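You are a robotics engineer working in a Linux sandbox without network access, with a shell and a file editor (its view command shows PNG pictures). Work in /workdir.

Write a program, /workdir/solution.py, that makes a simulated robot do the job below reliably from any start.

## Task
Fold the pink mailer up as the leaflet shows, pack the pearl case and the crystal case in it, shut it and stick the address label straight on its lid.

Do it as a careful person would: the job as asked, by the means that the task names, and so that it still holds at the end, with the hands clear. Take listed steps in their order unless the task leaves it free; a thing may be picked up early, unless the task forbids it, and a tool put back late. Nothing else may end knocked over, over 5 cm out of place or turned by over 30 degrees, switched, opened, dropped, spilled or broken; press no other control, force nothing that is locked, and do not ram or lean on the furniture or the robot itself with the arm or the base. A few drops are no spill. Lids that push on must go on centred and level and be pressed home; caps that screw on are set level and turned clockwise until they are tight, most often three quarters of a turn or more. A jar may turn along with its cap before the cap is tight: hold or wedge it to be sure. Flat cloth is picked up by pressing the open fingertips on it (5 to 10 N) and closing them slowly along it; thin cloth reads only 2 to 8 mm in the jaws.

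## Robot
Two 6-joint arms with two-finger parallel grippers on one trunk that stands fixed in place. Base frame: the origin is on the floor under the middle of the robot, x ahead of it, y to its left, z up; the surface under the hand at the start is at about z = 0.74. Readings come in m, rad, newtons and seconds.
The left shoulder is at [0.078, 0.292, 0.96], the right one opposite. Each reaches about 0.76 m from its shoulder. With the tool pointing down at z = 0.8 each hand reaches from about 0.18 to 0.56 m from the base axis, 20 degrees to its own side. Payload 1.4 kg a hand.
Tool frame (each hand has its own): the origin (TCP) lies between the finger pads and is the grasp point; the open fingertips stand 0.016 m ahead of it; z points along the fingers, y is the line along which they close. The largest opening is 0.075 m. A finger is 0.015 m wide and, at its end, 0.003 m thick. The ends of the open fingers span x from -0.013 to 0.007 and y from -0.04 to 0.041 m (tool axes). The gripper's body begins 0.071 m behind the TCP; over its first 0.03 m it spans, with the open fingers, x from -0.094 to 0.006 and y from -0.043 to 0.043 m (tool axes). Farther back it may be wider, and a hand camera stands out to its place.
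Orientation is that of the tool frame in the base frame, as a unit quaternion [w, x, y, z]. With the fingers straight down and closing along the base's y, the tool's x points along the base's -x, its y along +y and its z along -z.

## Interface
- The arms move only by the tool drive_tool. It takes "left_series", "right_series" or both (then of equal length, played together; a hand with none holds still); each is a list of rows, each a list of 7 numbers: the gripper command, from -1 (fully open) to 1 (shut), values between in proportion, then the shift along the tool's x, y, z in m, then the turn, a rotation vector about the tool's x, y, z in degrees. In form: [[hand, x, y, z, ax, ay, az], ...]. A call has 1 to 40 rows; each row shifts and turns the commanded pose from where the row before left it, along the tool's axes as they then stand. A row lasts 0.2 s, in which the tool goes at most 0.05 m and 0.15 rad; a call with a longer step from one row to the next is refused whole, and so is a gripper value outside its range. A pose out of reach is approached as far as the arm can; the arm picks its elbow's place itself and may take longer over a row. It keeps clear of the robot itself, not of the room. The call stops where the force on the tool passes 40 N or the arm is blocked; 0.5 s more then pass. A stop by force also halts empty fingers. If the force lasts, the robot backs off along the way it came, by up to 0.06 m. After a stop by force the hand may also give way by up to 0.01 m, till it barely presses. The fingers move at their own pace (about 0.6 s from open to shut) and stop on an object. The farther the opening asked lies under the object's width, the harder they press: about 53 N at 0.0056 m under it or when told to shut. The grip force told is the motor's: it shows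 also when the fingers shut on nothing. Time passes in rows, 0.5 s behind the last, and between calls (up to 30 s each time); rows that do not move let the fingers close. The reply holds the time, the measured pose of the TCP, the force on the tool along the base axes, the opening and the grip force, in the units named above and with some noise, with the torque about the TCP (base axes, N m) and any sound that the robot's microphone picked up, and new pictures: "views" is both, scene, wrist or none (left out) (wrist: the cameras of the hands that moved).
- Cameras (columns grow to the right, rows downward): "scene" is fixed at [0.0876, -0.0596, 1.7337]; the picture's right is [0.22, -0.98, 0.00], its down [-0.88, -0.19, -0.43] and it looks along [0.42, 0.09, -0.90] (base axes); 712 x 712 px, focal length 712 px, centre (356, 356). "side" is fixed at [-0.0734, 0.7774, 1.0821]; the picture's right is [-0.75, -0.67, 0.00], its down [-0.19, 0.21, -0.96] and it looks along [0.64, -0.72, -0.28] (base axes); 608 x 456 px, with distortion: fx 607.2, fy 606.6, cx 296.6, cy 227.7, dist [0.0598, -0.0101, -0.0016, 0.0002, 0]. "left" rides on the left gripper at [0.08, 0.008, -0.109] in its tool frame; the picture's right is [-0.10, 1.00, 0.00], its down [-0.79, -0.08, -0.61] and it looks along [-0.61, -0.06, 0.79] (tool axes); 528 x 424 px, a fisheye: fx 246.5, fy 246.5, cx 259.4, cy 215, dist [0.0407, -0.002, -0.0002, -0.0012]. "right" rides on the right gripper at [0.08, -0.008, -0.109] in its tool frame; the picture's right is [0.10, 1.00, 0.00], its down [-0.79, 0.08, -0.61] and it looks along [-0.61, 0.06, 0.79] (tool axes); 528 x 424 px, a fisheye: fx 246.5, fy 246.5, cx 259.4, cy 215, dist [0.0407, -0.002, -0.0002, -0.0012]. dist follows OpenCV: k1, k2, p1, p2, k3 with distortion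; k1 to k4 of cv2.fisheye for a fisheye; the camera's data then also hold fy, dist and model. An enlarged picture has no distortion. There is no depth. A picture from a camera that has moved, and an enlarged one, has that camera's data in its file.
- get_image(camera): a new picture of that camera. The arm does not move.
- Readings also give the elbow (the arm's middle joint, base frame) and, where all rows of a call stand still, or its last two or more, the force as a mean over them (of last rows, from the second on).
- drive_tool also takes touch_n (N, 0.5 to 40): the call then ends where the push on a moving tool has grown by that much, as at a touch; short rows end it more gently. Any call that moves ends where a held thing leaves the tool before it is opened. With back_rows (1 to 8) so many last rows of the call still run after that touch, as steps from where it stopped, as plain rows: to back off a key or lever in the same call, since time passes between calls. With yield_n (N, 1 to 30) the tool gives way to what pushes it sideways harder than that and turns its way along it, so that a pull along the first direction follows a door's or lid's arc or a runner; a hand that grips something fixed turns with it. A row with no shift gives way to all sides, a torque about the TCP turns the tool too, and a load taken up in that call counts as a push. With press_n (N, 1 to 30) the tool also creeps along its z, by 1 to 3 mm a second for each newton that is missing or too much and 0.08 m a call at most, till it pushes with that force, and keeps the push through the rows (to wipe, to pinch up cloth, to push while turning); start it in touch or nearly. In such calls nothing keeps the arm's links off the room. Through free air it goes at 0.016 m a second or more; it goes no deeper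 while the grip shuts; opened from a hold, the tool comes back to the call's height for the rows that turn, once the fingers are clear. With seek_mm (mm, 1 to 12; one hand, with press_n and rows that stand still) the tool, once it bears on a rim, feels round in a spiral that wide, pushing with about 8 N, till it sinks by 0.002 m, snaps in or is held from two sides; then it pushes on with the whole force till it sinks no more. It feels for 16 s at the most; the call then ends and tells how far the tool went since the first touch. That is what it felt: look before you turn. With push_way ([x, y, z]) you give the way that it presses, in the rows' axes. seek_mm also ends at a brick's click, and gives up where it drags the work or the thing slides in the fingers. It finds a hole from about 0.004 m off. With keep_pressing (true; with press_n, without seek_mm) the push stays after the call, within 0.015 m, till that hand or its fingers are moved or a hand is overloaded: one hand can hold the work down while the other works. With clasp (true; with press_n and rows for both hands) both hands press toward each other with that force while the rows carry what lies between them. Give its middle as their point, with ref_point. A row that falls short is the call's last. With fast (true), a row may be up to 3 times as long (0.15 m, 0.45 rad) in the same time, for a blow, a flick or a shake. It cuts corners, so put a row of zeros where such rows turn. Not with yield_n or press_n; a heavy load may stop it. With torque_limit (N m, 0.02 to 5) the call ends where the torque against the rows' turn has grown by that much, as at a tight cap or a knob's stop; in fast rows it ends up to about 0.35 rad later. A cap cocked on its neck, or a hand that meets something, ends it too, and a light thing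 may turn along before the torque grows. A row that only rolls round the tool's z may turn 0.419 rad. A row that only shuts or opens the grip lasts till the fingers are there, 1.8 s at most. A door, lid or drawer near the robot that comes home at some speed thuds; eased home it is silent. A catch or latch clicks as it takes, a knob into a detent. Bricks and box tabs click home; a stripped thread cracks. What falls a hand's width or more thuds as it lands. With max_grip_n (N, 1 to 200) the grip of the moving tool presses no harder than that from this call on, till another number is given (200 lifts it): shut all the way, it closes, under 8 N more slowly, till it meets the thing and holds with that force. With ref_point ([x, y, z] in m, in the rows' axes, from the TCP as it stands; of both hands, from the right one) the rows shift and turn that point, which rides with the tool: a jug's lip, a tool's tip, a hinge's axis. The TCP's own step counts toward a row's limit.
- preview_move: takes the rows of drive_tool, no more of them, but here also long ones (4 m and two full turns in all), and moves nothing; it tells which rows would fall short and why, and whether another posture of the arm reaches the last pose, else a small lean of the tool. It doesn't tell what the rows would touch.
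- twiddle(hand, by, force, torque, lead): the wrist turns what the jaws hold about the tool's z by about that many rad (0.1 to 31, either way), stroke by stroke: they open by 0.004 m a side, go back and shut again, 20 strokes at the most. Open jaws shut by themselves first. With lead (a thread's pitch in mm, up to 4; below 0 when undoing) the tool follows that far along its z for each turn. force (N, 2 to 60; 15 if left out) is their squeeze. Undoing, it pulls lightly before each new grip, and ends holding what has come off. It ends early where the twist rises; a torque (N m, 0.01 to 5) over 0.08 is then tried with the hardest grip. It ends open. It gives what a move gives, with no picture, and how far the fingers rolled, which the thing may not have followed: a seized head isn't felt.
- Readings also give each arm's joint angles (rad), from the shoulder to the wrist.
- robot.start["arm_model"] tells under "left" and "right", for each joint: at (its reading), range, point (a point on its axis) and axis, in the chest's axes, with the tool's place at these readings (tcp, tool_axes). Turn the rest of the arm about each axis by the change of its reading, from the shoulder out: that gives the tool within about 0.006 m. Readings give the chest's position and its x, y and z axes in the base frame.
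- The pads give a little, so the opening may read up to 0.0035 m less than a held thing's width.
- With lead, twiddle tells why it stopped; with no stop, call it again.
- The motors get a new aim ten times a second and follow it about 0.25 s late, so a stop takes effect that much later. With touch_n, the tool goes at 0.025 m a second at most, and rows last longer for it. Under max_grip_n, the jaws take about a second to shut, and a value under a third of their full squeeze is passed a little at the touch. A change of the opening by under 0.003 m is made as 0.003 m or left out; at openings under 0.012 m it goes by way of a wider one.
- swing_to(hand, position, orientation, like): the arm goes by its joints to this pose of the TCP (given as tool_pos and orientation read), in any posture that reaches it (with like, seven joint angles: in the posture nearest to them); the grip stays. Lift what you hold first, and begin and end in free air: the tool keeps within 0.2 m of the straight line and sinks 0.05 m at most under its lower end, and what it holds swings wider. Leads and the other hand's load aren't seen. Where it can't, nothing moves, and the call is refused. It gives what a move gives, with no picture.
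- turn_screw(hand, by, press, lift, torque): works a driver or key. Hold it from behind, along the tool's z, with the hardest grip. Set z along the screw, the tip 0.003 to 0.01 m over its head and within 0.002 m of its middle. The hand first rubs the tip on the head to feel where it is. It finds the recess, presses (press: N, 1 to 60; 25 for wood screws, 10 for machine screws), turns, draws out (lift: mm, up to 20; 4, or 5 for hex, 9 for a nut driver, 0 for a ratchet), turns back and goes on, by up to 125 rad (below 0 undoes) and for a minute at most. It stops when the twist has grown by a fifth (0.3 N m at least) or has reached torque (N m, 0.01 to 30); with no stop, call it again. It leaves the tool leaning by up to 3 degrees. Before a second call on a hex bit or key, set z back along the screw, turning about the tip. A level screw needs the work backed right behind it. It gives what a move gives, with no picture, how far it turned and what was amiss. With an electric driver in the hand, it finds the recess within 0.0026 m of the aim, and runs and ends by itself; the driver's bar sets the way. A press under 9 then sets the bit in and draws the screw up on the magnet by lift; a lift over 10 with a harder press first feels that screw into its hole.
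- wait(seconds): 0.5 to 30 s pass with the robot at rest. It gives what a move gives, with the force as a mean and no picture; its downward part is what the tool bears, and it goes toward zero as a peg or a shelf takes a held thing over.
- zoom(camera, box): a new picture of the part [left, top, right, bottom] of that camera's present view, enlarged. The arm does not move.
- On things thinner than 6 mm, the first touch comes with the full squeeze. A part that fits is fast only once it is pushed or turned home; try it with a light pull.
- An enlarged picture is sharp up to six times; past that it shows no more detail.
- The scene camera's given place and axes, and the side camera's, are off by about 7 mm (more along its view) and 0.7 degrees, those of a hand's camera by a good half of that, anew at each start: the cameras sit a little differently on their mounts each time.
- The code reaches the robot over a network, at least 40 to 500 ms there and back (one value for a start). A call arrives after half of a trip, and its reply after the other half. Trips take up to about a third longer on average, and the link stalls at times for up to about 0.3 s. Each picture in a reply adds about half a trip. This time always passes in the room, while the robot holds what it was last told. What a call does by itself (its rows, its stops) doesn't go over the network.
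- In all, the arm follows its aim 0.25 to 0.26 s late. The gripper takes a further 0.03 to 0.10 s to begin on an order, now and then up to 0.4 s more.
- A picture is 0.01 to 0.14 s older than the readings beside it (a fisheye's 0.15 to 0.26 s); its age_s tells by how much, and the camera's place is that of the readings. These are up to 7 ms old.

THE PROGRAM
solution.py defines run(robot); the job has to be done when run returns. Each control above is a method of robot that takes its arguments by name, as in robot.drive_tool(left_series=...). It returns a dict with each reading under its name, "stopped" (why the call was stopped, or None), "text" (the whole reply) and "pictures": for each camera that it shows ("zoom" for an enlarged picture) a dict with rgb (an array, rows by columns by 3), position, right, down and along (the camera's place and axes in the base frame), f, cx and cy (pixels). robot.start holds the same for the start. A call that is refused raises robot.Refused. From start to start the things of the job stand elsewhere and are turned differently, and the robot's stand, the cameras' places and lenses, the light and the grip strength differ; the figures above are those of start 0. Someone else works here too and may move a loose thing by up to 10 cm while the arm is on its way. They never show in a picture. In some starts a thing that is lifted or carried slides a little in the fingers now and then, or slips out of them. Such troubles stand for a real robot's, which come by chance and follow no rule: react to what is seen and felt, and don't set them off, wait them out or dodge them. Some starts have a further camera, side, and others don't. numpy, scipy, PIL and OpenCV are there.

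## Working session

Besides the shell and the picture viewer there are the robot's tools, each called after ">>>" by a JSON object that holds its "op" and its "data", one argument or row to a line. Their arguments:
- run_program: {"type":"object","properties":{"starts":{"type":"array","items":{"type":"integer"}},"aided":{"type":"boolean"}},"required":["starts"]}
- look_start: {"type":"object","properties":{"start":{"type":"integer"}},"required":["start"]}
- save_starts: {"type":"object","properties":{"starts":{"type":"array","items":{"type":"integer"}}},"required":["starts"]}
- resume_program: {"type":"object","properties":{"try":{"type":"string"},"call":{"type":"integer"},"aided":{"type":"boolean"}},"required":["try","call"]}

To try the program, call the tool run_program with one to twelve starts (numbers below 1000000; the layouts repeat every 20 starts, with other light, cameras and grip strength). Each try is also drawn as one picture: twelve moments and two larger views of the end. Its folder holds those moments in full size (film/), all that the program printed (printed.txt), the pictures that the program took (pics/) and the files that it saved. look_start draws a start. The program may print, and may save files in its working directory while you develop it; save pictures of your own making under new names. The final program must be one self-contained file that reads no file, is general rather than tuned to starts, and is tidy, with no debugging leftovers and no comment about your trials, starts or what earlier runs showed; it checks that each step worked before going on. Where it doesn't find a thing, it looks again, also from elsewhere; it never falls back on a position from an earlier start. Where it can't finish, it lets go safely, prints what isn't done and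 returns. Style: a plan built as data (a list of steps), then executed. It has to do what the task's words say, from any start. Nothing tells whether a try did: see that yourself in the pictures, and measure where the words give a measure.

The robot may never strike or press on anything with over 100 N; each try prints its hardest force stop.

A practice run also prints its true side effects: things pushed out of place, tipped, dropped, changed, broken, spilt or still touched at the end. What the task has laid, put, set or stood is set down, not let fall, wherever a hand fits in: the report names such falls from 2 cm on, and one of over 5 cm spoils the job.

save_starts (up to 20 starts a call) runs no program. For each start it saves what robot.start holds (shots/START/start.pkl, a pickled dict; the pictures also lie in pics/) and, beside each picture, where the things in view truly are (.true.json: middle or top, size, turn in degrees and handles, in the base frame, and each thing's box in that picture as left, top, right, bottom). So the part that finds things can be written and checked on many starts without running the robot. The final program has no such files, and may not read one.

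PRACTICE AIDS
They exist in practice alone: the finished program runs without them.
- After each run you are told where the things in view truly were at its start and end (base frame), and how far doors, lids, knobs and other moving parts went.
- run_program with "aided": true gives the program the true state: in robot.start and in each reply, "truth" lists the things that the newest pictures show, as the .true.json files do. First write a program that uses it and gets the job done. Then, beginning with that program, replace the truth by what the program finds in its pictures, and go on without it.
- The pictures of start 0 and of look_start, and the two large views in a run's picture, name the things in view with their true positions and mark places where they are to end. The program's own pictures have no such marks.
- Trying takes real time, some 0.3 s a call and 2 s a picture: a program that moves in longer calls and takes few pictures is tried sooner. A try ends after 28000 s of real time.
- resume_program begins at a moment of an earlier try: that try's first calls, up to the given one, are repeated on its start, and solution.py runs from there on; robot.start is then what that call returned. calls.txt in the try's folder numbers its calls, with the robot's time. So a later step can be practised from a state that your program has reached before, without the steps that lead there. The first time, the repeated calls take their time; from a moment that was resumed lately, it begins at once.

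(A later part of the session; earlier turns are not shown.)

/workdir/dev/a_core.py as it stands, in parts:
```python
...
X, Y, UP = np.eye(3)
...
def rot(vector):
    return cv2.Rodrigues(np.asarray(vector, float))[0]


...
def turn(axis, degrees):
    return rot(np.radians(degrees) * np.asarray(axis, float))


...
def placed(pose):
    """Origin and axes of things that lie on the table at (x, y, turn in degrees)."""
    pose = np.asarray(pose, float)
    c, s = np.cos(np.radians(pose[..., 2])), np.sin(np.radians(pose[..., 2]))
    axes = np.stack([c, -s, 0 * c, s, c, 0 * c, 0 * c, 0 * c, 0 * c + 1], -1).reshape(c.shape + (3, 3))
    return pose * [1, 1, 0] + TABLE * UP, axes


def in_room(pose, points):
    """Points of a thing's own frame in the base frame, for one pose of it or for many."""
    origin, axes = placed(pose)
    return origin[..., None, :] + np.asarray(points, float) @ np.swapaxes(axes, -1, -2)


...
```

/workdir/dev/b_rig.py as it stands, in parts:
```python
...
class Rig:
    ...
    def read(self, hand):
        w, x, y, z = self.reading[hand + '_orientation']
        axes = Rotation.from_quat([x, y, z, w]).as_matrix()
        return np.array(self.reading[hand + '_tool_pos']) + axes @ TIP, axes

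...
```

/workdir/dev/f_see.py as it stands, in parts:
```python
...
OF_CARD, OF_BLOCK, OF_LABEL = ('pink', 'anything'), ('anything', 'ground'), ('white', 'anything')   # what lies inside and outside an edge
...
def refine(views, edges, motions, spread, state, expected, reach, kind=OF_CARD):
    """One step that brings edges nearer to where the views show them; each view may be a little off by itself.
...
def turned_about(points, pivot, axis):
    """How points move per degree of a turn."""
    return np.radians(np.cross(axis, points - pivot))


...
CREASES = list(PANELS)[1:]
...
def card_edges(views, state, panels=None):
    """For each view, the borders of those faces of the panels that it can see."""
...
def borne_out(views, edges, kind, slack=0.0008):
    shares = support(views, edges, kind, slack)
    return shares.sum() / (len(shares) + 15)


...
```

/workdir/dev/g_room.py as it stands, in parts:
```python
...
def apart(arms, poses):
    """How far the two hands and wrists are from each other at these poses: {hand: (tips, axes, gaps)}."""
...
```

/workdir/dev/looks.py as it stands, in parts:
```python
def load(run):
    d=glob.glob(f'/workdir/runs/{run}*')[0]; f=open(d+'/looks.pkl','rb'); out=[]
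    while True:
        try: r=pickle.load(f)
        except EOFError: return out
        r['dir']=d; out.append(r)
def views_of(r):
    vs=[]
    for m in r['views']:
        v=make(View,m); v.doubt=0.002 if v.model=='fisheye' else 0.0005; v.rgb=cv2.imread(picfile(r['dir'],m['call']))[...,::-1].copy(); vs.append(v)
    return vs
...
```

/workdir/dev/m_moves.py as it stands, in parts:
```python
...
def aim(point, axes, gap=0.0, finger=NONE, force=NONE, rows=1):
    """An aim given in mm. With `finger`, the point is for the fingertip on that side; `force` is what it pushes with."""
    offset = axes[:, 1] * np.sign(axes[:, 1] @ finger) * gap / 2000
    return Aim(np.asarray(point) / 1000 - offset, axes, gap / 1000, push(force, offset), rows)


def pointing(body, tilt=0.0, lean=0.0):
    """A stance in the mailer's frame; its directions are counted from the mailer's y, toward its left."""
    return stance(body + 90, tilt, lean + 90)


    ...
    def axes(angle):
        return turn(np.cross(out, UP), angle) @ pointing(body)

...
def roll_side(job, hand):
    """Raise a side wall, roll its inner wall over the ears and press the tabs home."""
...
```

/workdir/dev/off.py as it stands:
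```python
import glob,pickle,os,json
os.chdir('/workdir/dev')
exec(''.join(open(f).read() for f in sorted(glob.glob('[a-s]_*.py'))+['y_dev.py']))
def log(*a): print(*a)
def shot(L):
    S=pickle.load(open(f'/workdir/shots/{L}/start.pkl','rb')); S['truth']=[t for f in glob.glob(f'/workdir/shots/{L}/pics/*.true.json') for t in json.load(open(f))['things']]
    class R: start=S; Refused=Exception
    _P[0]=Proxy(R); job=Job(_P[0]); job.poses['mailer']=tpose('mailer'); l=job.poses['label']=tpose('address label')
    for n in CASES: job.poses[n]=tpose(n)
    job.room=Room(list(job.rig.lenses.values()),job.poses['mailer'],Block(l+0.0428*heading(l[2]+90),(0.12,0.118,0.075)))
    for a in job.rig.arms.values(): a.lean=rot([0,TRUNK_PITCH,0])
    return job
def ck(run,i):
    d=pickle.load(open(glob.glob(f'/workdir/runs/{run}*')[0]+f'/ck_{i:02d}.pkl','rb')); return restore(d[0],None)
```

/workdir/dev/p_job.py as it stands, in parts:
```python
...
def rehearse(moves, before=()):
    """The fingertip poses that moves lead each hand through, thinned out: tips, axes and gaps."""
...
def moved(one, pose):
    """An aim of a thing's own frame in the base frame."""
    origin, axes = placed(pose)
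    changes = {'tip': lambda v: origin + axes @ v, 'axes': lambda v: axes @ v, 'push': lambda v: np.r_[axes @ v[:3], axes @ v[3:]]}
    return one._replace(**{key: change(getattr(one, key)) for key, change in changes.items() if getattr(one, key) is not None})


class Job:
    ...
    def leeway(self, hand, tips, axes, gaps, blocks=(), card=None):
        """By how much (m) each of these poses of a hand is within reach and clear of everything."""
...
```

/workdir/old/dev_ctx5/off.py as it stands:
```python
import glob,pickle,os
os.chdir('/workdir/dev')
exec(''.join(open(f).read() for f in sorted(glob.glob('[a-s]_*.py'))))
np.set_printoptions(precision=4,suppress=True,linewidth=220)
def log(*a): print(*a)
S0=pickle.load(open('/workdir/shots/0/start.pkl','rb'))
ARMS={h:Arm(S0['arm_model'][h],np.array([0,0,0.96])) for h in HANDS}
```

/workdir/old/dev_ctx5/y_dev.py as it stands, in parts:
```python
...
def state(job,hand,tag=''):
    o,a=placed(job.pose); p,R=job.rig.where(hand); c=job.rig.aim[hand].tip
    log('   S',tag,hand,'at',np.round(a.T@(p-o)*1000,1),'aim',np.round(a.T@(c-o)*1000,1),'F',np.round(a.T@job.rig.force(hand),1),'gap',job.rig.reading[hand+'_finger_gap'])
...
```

View /workdir/runs/064_start15/film.png

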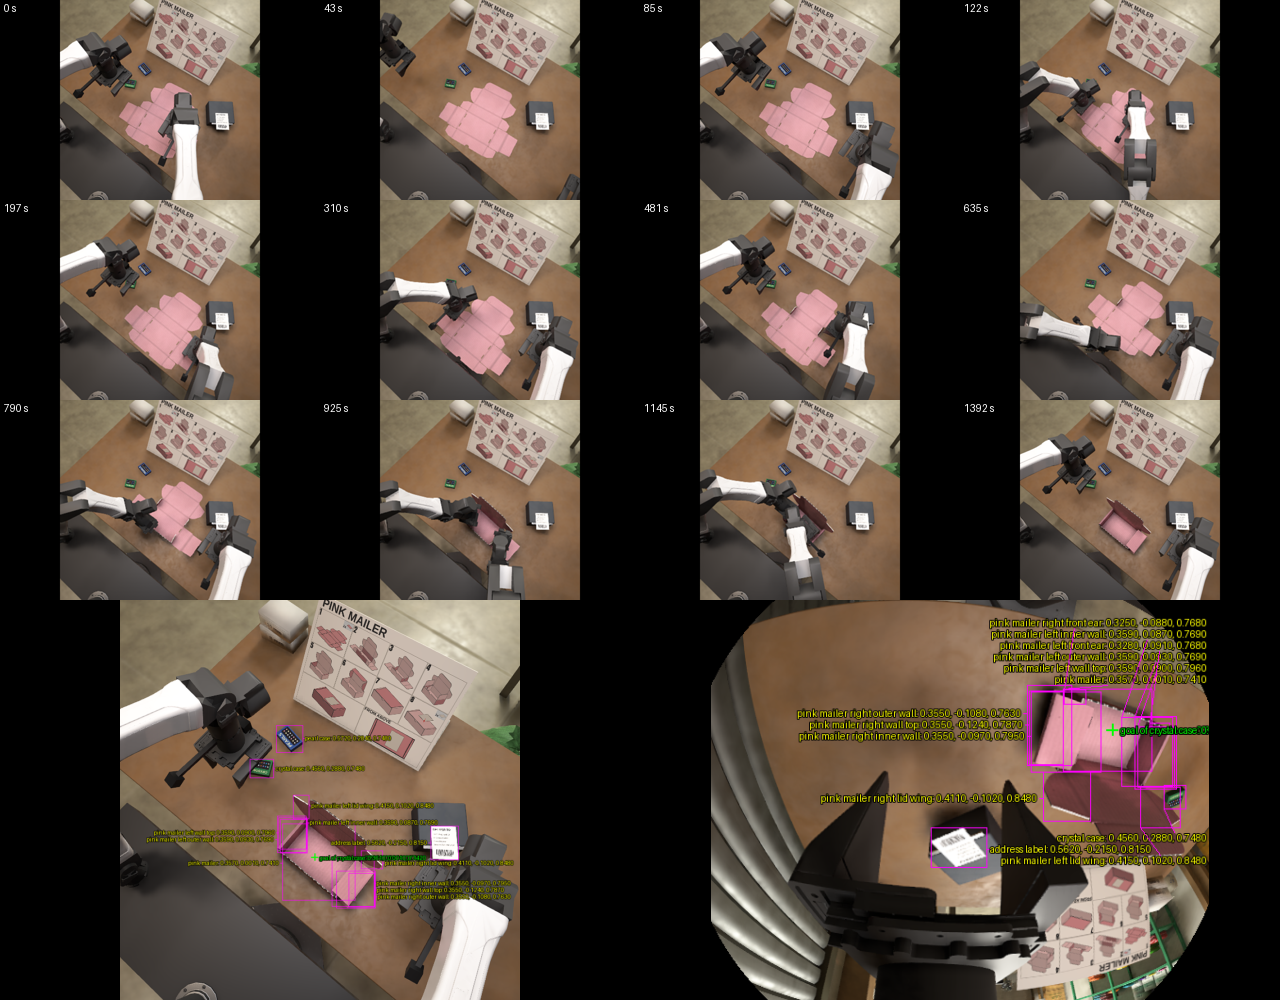

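```bash
cd /workdir/dev; ./lg 064_start15 | grep -A62 "step 14" | grep -v "!!" | tail -20 | sed 's/L -.*| R/R/; s/lbe.*rfe/rfe/' | cut -c1-150 | awk 'NR%2'; ./lg 064_start1 | grep -A14 "step 15" | cut -c1-170; cat > t1.py <<'E'
exec(open('/workdir/dev/off.py').read())
job=ck('064_start15',14)
R=rehearse(roll_side(job,'right'))['right']
for pose in ([0.381,0,-96],[0.36,0,-90],[0.40,-0.04,-90],[0.40,0.04,-90],[0.40,0,-80],[0.43,0,-90]):
    pose=np.array(pose); out=[]
    for t,body,lean,x in ((28,-90,8,-91.5),(40,-90,8,-91.5),(50,-90,8,-91.5),(40,-90,0,-91.5),(40,-60,0,-91),(40,-120,0,-91),(40,180,0,-91)):
        p=moved(aim((x,0,57),turn(Y,-t)@pointing(body,lean,180)),pose)
        a=apart(job.rig.arms,{'right':(in_room(pose,R[0]),placed(pose)[1]@R[1],R[2]),'left':p[:3]})
        out.append(f'{a.min()*1000:.0f}/{job.leeway("left",p.tip[None],p.axes[None],0.0)[0]*1000:.0f}')
    print(pose,out)
E
python3 t1.py
```

```text
[497]     . r R 82,-6,45 e -5,0,-4 F 0.8,-0.5,5.7 g60 apart 11 | box -3,1,1 0 t0 rfe=90 ri=105 ro=90 rt=72
[499]     . r R 83,-7,43 e -5,-1,-5 F -2.3,0.5,17.2 g61 apart 9 | box -3,1,1 0 t0 rfe=90 ri=105 ro=90 rt=72
[501]     . r R 83,-6,45 e -5,1,-4 F -1.3,-0.3,6.5 g60 apart 10 | box -3,1,1 0 t0 rfe=90 ri=105 ro=90 rt=72
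[503]     . r R 83,-6,43 e -6,-0,-5 F -1.4,-2.1,18.7 g60 apart 9 | box -3,1,1 0 t0 rfe=90 ri=105 ro=90 rt=72
[505]     . r R 82,-7,44 e -7,-1,-5 F -0.9,1.2,4.3 g60 apart 10 | box -3,1,1 0 t0 rfe=90 ri=107 ro=90 rt=71
[507]     . r R 78,-6,80 e -0,-0,-0 F 0.6,-0.9,-0.3 g60 apart 18 | box -3,1,1 0 t0 rfe=89 ri=75 ro=52 rt=42
[514]   look 381,-4,-97 d1,-2,-0 e-1,-4,-0.5 q0.83 b=88 lfe=97/90 rfe=94/89 ro=53 rt=50/42 ri=68/75
[518]   look 381,-4,-97 d-0,-0,0 e-1,-4,-0.5 q0.83 lfe=96/90 li=87/91 rfe=93/89 rt=43
[521]     . l L -94,-4,54 e -2,-4,-4 F -1.3,-0.8,15.4 g0  | box -4,0,1 1 t0 b=89 f=88 rfe=89
[524]     . r R 210,-1,7 e 0,-1,-0 F 0.1,-0.3,1.3 g0  | box -4,0,1 1 t0 b=89 f=88 lbe=90 lfe=90 li=91 lo=90 lt=88 ri=75 ro=52 rt=42
[563] === step 15 pack the crystal case cpu 66
[568]   at cryst n4 e14,-19,-1.0 q0.75
[568]   pack crystal case [(0.014, Grip(hand='left', body=180, lean=35, width=np.float64(46.0)))]
[570]   gL 3.8,-2.8,-3.1 q0.82
[574]     . l L -326,199,23 e -0,1,-0 F 0.1,-0.6,0.0 g69  | box -11,-7,1 2 t0 rbe=89 rfe=89 ri=91 ro=90 rt=88
[575]     . l L -325,199,4 e 0,0,-1 F 0.3,0.5,0.7 g69  | box -11,-7,1 2 t0 rbe=89 rfe=89 ri=91 ro=90 rt=88
[576]     . l L -325,199,4 e -0,0,-1 F 0.1,-1.1,1.0 g45  | box -11,-7,1 2 t0 rbe=89 rfe=89 ri=91 ro=90 rt=88
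[577]     . l L -327,197,87 e -2,-1,-3 F 0.2,0.3,-1.0 g45  | box -11,-7,1 2 t0 rbe=89 rfe=89 ri=91 ro=90 rt=88
[579]   gL 1.8,-0.0,0.3 q0.07
[584]     . l L -325,199,15 e 0,0,-0 F -0.1,2.6,-1.4 g45  | box 172,-49,1 11 t0 b=90 f=89 lt=82 rbe=89 ri=91 ro=90 rt=88
[585]     . l L -327,196,3 e -1,-2,-2 F -0.3,-2.2,-0.2 g45  | box 172,-49,1 11 t0 b=90 f=89 lt=82 rbe=89 ri=91 ro=90 rt=88
[586]     . l L -326,199,102 e -0,1,2 F -0.1,3.0,0.8 g55  | box 172,-49,1 11 t0 b=90 f=89 lt=82 rbe=89 ri=91 ro=90 rt=88
[587]   TROUBLE the mailer is not where it was
[592]   look 340,-217,-85 d-62,-179,9 e-1,-10,-2.4 q0.77 rfe=84/89 rbe=81/89 rt=94/88 ri=83/91
[592]   room [  0.34   -0.217 -85.37 ] -> [  0.36   0.   -90.  ] rating 14
[  0.381   0.    -96.   ] ['10/134', '19/134', '32/126', '18/134', '15/134', '9/60', '65/-226']
[  0.36   0.   -90.  ] ['13/122', '23/122', '36/122', '22/134', '17/122', '13/99', '69/-175']
[  0.4   -0.04 -90.  ] ['16/134', '30/134', '44/126', '30/134', '23/134', '22/124', '77/-153']
[  0.4    0.04 -90.  ] ['13/134', '23/134', '36/126', '22/134', '17/134', '13/58', '69/-229']
[  0.4   0.  -80. ] ['17/134', '36/134', '51/126', '37/134', '29/123', '29/121', '82/-116']
[  0.43   0.   -90.  ] ['15/134', '28/134', '43/126', '29/134', '22/134', '20/84', '75/-197']
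```

```bash
cd /workdir/dev; ./lg 064_start1 | sed -n '/step 8/,/step 10/p' | grep -v "room\|drag" | sed 's/| box.* t[0-9]//; s/lbe=[0-9/]*//; s/rbe=[0-9]*//; s/[lr]i=[0-9]*//g; s/  */ /g' | cut -c1-120; for r in 064_start1 064_start15; do ./lg $r | grep -A2 " g[LR] " | grep -v "^--" | awk '/ g[LR] /{g=$2" "$3; n=0; next} {n++; if(n==2 && $0~/,-?[0-2] e/) print g, $5,$6,$7,$8,$9}' | tr '\n' ';'; echo; done
```

```text
[315] === step 8 lift the front wall cpu 41
[317] gL 2.3,-1.4,3.3 q0.84
[321] . l L -60,-82,6 e -0,-1,-0 F 0.7,0.7,-0.2 g57 
[322] . l L -56,-73,1 e 4,3,-1 F -0.8,-0.2,0.1 g57 
[323] . l L -57,-75,-3 e 3,-2,-4 F 1.0,-1.5,16.8 g57 
[324] . l L -57,-74,-3 e 3,-1,-4 F 0.3,-2.1,15.2 g56 
[325] . l L -55,-65,6 e 5,3,-10 F 2.0,0.8,9.0 g31 f=4 
[326] . l L -56,-69,4 e 4,1,-5 F 0.7,1.5,3.2 g31 f=4 
[327] . l L -57,-77,70 e 3,-1,-1 F 0.4,-0.7,-1.5 g66 f=4 
[332] look 346,-8,-89 d7,2,-0 e7,-10,-1.9 q0.92 f=5
[332] TROUBLE the front stands at 5 degrees
[336] look 346,-8,-89 d-0,-0,0 e7,-10,-1.9 q0.93 
[338] gL 1.9,-0.6,3.2 q0.87
[340] . l L -60,-81,6 e -0,0,0 F -0.9,-0.3,0.5 g57 f=4 
[341] . l L -56,-73,1 e 4,3,-1 F -0.4,-0.8,0.7 g57 f=4 
[342] . l L -56,-75,-3 e 4,-2,-4 F 0.6,0.3,15.3 g57 f=4 
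[343] . l L -56,-75,-3 e 4,-2,-4 F 0.8,-1.4,14.5 g55 f=4 
[344] . l L -56,-69,11 e 4,-2,-4 F 1.4,0.6,14.8 g50 f=34 
[345] . l L -56,-74,6 e 4,-5,-2 F 2.4,1.3,10.8 g50 f=19 
[346] . l L -60,-78,67 e -0,-4,-3 F 0.4,0.2,-2.3 g62 f=12 
[351] look 351,-9,-89 d5,-1,-0 e7,-10,-2.2 q0.92 f=12
[351] === step 9 raise the front wall cpu 43
[362] look 397,3,-91 d17,3,-1 e7,-12,-1.7 q0.93 
[364] gL 2.3,-1.3,3.8 q0.85
[366] gR -1.2,-1.2,0.9 q0.93
[367] . r R 55,8,-4 e 5,-4,-6 F 0.4,0.4,20.4 g0 f=9 
[368] . l R 55,8,-4 e 5,-4,-6 F 0.1,-0.1,18.9 g0 | L -60,-118,3 e -0,-1,0 F 0.9,0.0,0.3 g0 f=9 
[369] . l R 54,8,-4 e 4,-4,-6 F 0.3,-0.1,19.9 g0 | L -57,-14,24 e 3,3,-0 F -0.2,-0.7,0.0 g0 apart 6 f=14 
[371] . l R 54,8,-4 e 4,-4,-6 F 0.8,-0.1,19.2 g0 | L -61,-71,96 e -1,-2,-1 F -0.6,-0.1,-0.1 g0 f=14 
[372] . r R 50,10,88 e 0,-2,-2 F 0.0,-0.3,-0.4 g0 | L -61,-71,96 e -1,-2,-1 F -0.2,-0.2,0.4 g0 f=14 
[378] look 397,3,-91 d0,0,-0 e7,-12,-1.7 q0.91 f=14
[378] TROUBLE the front stands at 14 degrees
[382] look 397,3,-91 d-0,-0,-0 e7,-12,-1.7 q0.91 
[384] gL 2.4,-1.9,3.7 q0.84
[386] gR -0.9,-0.9,0.5 q0.93
[387] . r R 53,9,-4 e 3,-3,-6 F 1.1,1.6,21.8 g0 f=14 
[388] . l R 53,9,-4 e 3,-3,-6 F 1.7,2.2,21.9 g0 | L -59,-120,4 e 1,-4,1 F -0.1,0.2,-0.3 g0 f=14 
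[389] . l R 52,10,-4 e 2,-2,-5 F 3.0,1.7,21.7 g0 | L -59,-18,27 e 1,-1,3 F -0.5,-2.1,4.7 g0 apart 6 f=136 lfe=-2 rfe=-2 
[391] . l R 52,10,-4 e 2,-2,-5 F 2.3,1.9,21.6 g0 | L -61,-71,100 e -1,-1,3 F 0.3,0.8,-0.1 g0 f=81 
[392] . r R 51,11,88 e 1,-1,-2 F 0.5,-1.5,-0.3 g0 | L -61,-71,100 e -1,-1,3 F 0.8,1.6,0.8 g0 f=81 
[398] look 398,4,-91 d1,1,-1 e8,-11,-1.4 q0.85 f=83
[398] === step 10 fold the right front ear cpu 49
gL 0.9,-2.4,1.2 -171,2,1 e 4,2,-1 F -0.1,0.8,0.2;gR -0.2,-0.8,2.5 171,2,1 e -4,2,-1 F 0.8,0.0,0.4;gL 0.4,-1.1,0.2 -113,71,-1 e -3,-1,-3 F -2.5,-0.8,5.4;gR -0.5,-0.7,2.0 50,-22,-3 e 5,-2,-4 F -0.3,2.3,19.1;gR -0.1,-0.2,1.1 105,75,1 e -5,3,-1 F -0.4,0.6,-0.1;gR -0.6,-0.5,1.0 107,73,1 e -3,1,-1 F 1.0,-1.1,-0.3;gL 1.4,-1.4,1.5 -47,-21,-2 e -2,-1,-3 F -0.2,0.9,17.9;gL 2.3,-1.4,3.3 -56,-73,1 e 4,3,-1 F -0.8,-0.2,0.1;gL 1.9,-0.6,3.2 -56,-73,1 e 4,3,-1 F -0.4,-0.8,0.7;
gL -0.7,0.9,1.1 -172,2,0 e 3,2,-2 F -0.3,-1.3,1.0;gR -1.0,-0.8,0.5 169,2,2 e -6,2,0 F 0.9,1.0,0.6;gL 0.2,0.8,0.3 -105,73,1 e 5,1,-0 F -0.3,-0.9,-0.5;gL 0.0,0.8,0.5 -106,74,2 e 4,2,0 F 0.0,-1.0,0.1;gR 0.5,-1.0,-0.0 47,-22,-0 e 2,-2,-2 F 0.9,1.5,23.1;gR -0.1,-0.3,0.4 107,73,2 e -3,1,-0 F 1.3,1.7,2.9;gL -0.3,-0.2,1.3 -48,-22,-2 e -3,-2,-4 F -1.7,2.3,23.5;gL -0.2,-0.3,2.3 -57,-70,2 e 3,6,-0 F -0.9,-0.9,0.0;gL -0.2,-0.5,2.4 -58,-70,2 e 2,6,0 F -0.0,0.5,0.3;gR -1.0,-0.6,-0.3 51,10,-1 e 1,-2,-3 F 2.0,1.2,23.6;gR -1.5,-0.7,-0.4 53,11,-2 e 3,-1,-3 F 1.8,1.0,22.9;
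```

```bash
cd /workdir/dev; cat > t1.py <<'E'
exec(open('/workdir/dev/off.py').read()); exec(open('looks.py').read())
def shift6(view, edges, kind, pivot, spread):
    def shifted(state): return [edges._replace(points=pivot + (edges.points - pivot) @ rot(np.radians(state[[4,5,2]])).T + state[[0, 1, 3]])]
    def motions(seen): return np.stack(np.broadcast_arrays(X, Y, turned_about(seen.points, pivot, UP), UP, turned_about(seen.points, pivot, X),turned_about(seen.points, pivot, Y)), 1)
    view.doubt, state = 0.0, np.zeros(6)
    for reach in (0.004,0.003, 0.002, 0.0012): state = refine([view], shifted(state), motions, np.array(spread), state, 0 * state, reach, kind)
    return state, borne_out([view], shifted(state), kind)
for run in ('064_start1','064_start15'):
  for r in load(run):
    if r['kind']!='glance' or r['name']!='mailer' or r['step'] in(3,4,6,7,15): continue
    v=views_of(r)[0]; e=card_edges([v],np.r_[r['pose'],[r['angles'][c] for c in CREASES]])[0]; a=placed(r['pose'])[1]; out=[]
    for sp in ([.003,.003,1,1e-5,1e-4,1e-4],[.003,.003,1,.002,.5,.5],[.003,.003,1,.0004,.5,.5]):
        s,q=shift6(v,e,OF_CARD,r['tip'],sp); d=a.T@s[[0,1,3]]*1000; out.append(f'{d[0]:4.1f} {d[1]:4.1f} {d[2]:4.1f}'+(f' r{s[4]:4.1f} {s[5]:4.1f}' if sp[4]>.1 else '')+f' q{q:.2f}')
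    print(r['step'],v.name[0],' | '.join(out))
  break
E
python3 t1.py
```

```text
2 l  1.3 -2.1  0.0 q0.85 |  0.8 -2.2  0.1 r-0.2 -0.0 q0.86 |  0.8 -2.2  0.0 r-0.2 -0.0 q0.86
2 l  1.3 -2.2  0.0 q0.85 |  0.8 -2.2  0.4 r-0.2  0.0 q0.86 |  0.8 -2.2  0.1 r-0.3 -0.0 q0.86
5 l -0.1 -1.9  0.0 q0.83 | -0.0 -1.8 -0.4 r-0.1 -0.1 q0.82 | -0.1 -1.9 -0.1 r-0.0 -0.1 q0.83
5 r -0.1 -0.4  0.0 q0.96 |  0.3 -0.7  1.7 r 0.3 -0.0 q0.96 |  0.8 -0.9  0.8 r 0.5 -0.2 q0.96
8 l  2.5 -1.4  0.0 q0.82 |  1.9 -1.8  2.0 r-0.4 -0.4 q0.83 |  2.0 -2.1  0.4 r-0.4 -0.7 q0.83
8 l  2.1 -0.5  0.0 q0.84 |  1.6 -1.0  1.8 r-0.4 -0.4 q0.87 |  1.7 -1.3  0.3 r-0.3 -0.7 q0.88
9 l  2.9  0.2  0.0 q0.84 |  1.7 -1.0  1.5 r-0.5 -0.4 q0.85 |  1.9 -0.8  0.2 r-0.5 -0.6 q0.85
9 r -1.3 -1.1  0.0 q0.92 | -0.9 -1.1  0.6 r 0.2  0.1 q0.92 | -0.7 -1.1  0.3 r 0.3  0.0 q0.92
9 l  3.3 -0.0  0.0 q0.84 |  2.0 -1.6  1.5 r-0.5 -0.4 q0.85 |  2.2 -1.3  0.2 r-0.5 -0.6 q0.84
9 r -1.0 -0.8  0.0 q0.93 | -0.4 -0.7  0.1 r 0.3  0.1 q0.93 | -0.4 -0.7  0.1 r 0.3  0.1 q0.93
10 l  0.5 -0.8  0.0 q0.82 |  0.6 -1.0 -1.3 r-0.4 -0.2 q0.83 |  0.1 -1.0 -0.2 r-0.4 -0.1 q0.83
10 r  1.5 -2.0 -0.0 q0.88 |  1.5 -1.9  0.2 r-0.0  0.1 q0.88 |  1.4 -1.9  0.1 r 0.0  0.0 q0.88
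11 r  0.4 -2.1 -0.0 q0.84 |  0.3 -1.8 -0.1 r 0.0  0.1 q0.84 |  0.4 -1.9 -0.0 r 0.0  0.1 q0.84
11 l -0.3 -3.2  0.0 q0.92 | -2.4 -3.7  0.3 r-0.4 -0.2 q0.92 | -2.2 -3.7  0.1 r-0.4 -0.2 q0.92
12 l -0.1 -1.1  0.0 q0.88 | -0.5 -1.7 -0.6 r-0.4 -0.3 q0.88 | -0.9 -1.7 -0.1 r-0.4 -0.2 q0.88
12 l  1.2 -0.9  0.0 q0.86 |  0.5 -2.0 -0.1 r-0.4 -0.3 q0.87 |  0.4 -1.9  0.0 r-0.4 -0.3 q0.87
12 r -0.9 -1.3  0.0 q0.75 | -0.5 -1.2 -0.2 r 0.2  0.0 q0.75 | -0.5 -1.3 -0.1 r 0.2  0.0 q0.75
13 r -1.3 -0.8 -0.0 q0.80 | -0.6 -0.7 -0.5 r 0.3  0.1 q0.80 | -0.7 -0.7 -0.2 r 0.2  0.1 q0.81
13 l -2.9 -4.0 -0.0 q0.72 | -2.1 -3.2 -0.4 r 0.2  0.3 q0.72 | -2.4 -3.4 -0.1 r 0.2  0.4 q0.73
14 l -1.2 -2.3 -0.0 q0.84 |  0.2 -2.9 -1.8 r-0.3 -0.4 q0.90 | -0.9 -3.0 -0.6 r-0.1 -0.5 q0.89
14 r  2.2 -0.1  0.0 q0.74 |  3.2 -1.4  0.9 r 0.1 -0.2 q0.75 |  2.8 -0.9  0.2 r 0.3 -0.3 q0.74
```

```bash
cd /workdir; ls dev; wc -l dev/*.py; cat bld dry dryall sm lg
```

```text
a_core.py
aims.pkl
attic
b_rig.py
beam.pkl
bld
c_flat.py
clr.py
d_cal.py
dry
dryall
e_card.py
ed.py
f_see.py
g_room.py
lg
looks.py
m_moves.py
mont
n_cases.py
off.py
p_job.py
sm
snap
snaps
t1.py
t_bm.py
t_fd.py
t_tr.py
t_v.py
x_exp.py
x_truth.py
y_dev.py
   250 dev/a_core.py
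   173 dev/b_rig.py
   123 dev/c_flat.py
    47 dev/clr.py
   130 dev/d_cal.py
    66 dev/e_card.py
     8 dev/ed.py
   377 dev/f_see.py
    75 dev/g_room.py
    35 dev/looks.py
   372 dev/m_moves.py
   106 dev/n_cases.py
    14 dev/off.py
   518 dev/p_job.py
    15 dev/t1.py
    13 dev/t_bm.py
    12 dev/t_fd.py
    10 dev/t_tr.py
     7 dev/t_v.py
    27 dev/x_exp.py
     1 dev/x_truth.py
    88 dev/y_dev.py
  2467 totalcat: bld: No such file or directory
cat: dry: No such file or directory
cat: dryall: No such file or directory
cat: sm: No such file or directory
cat: lg: No such file or directory
```

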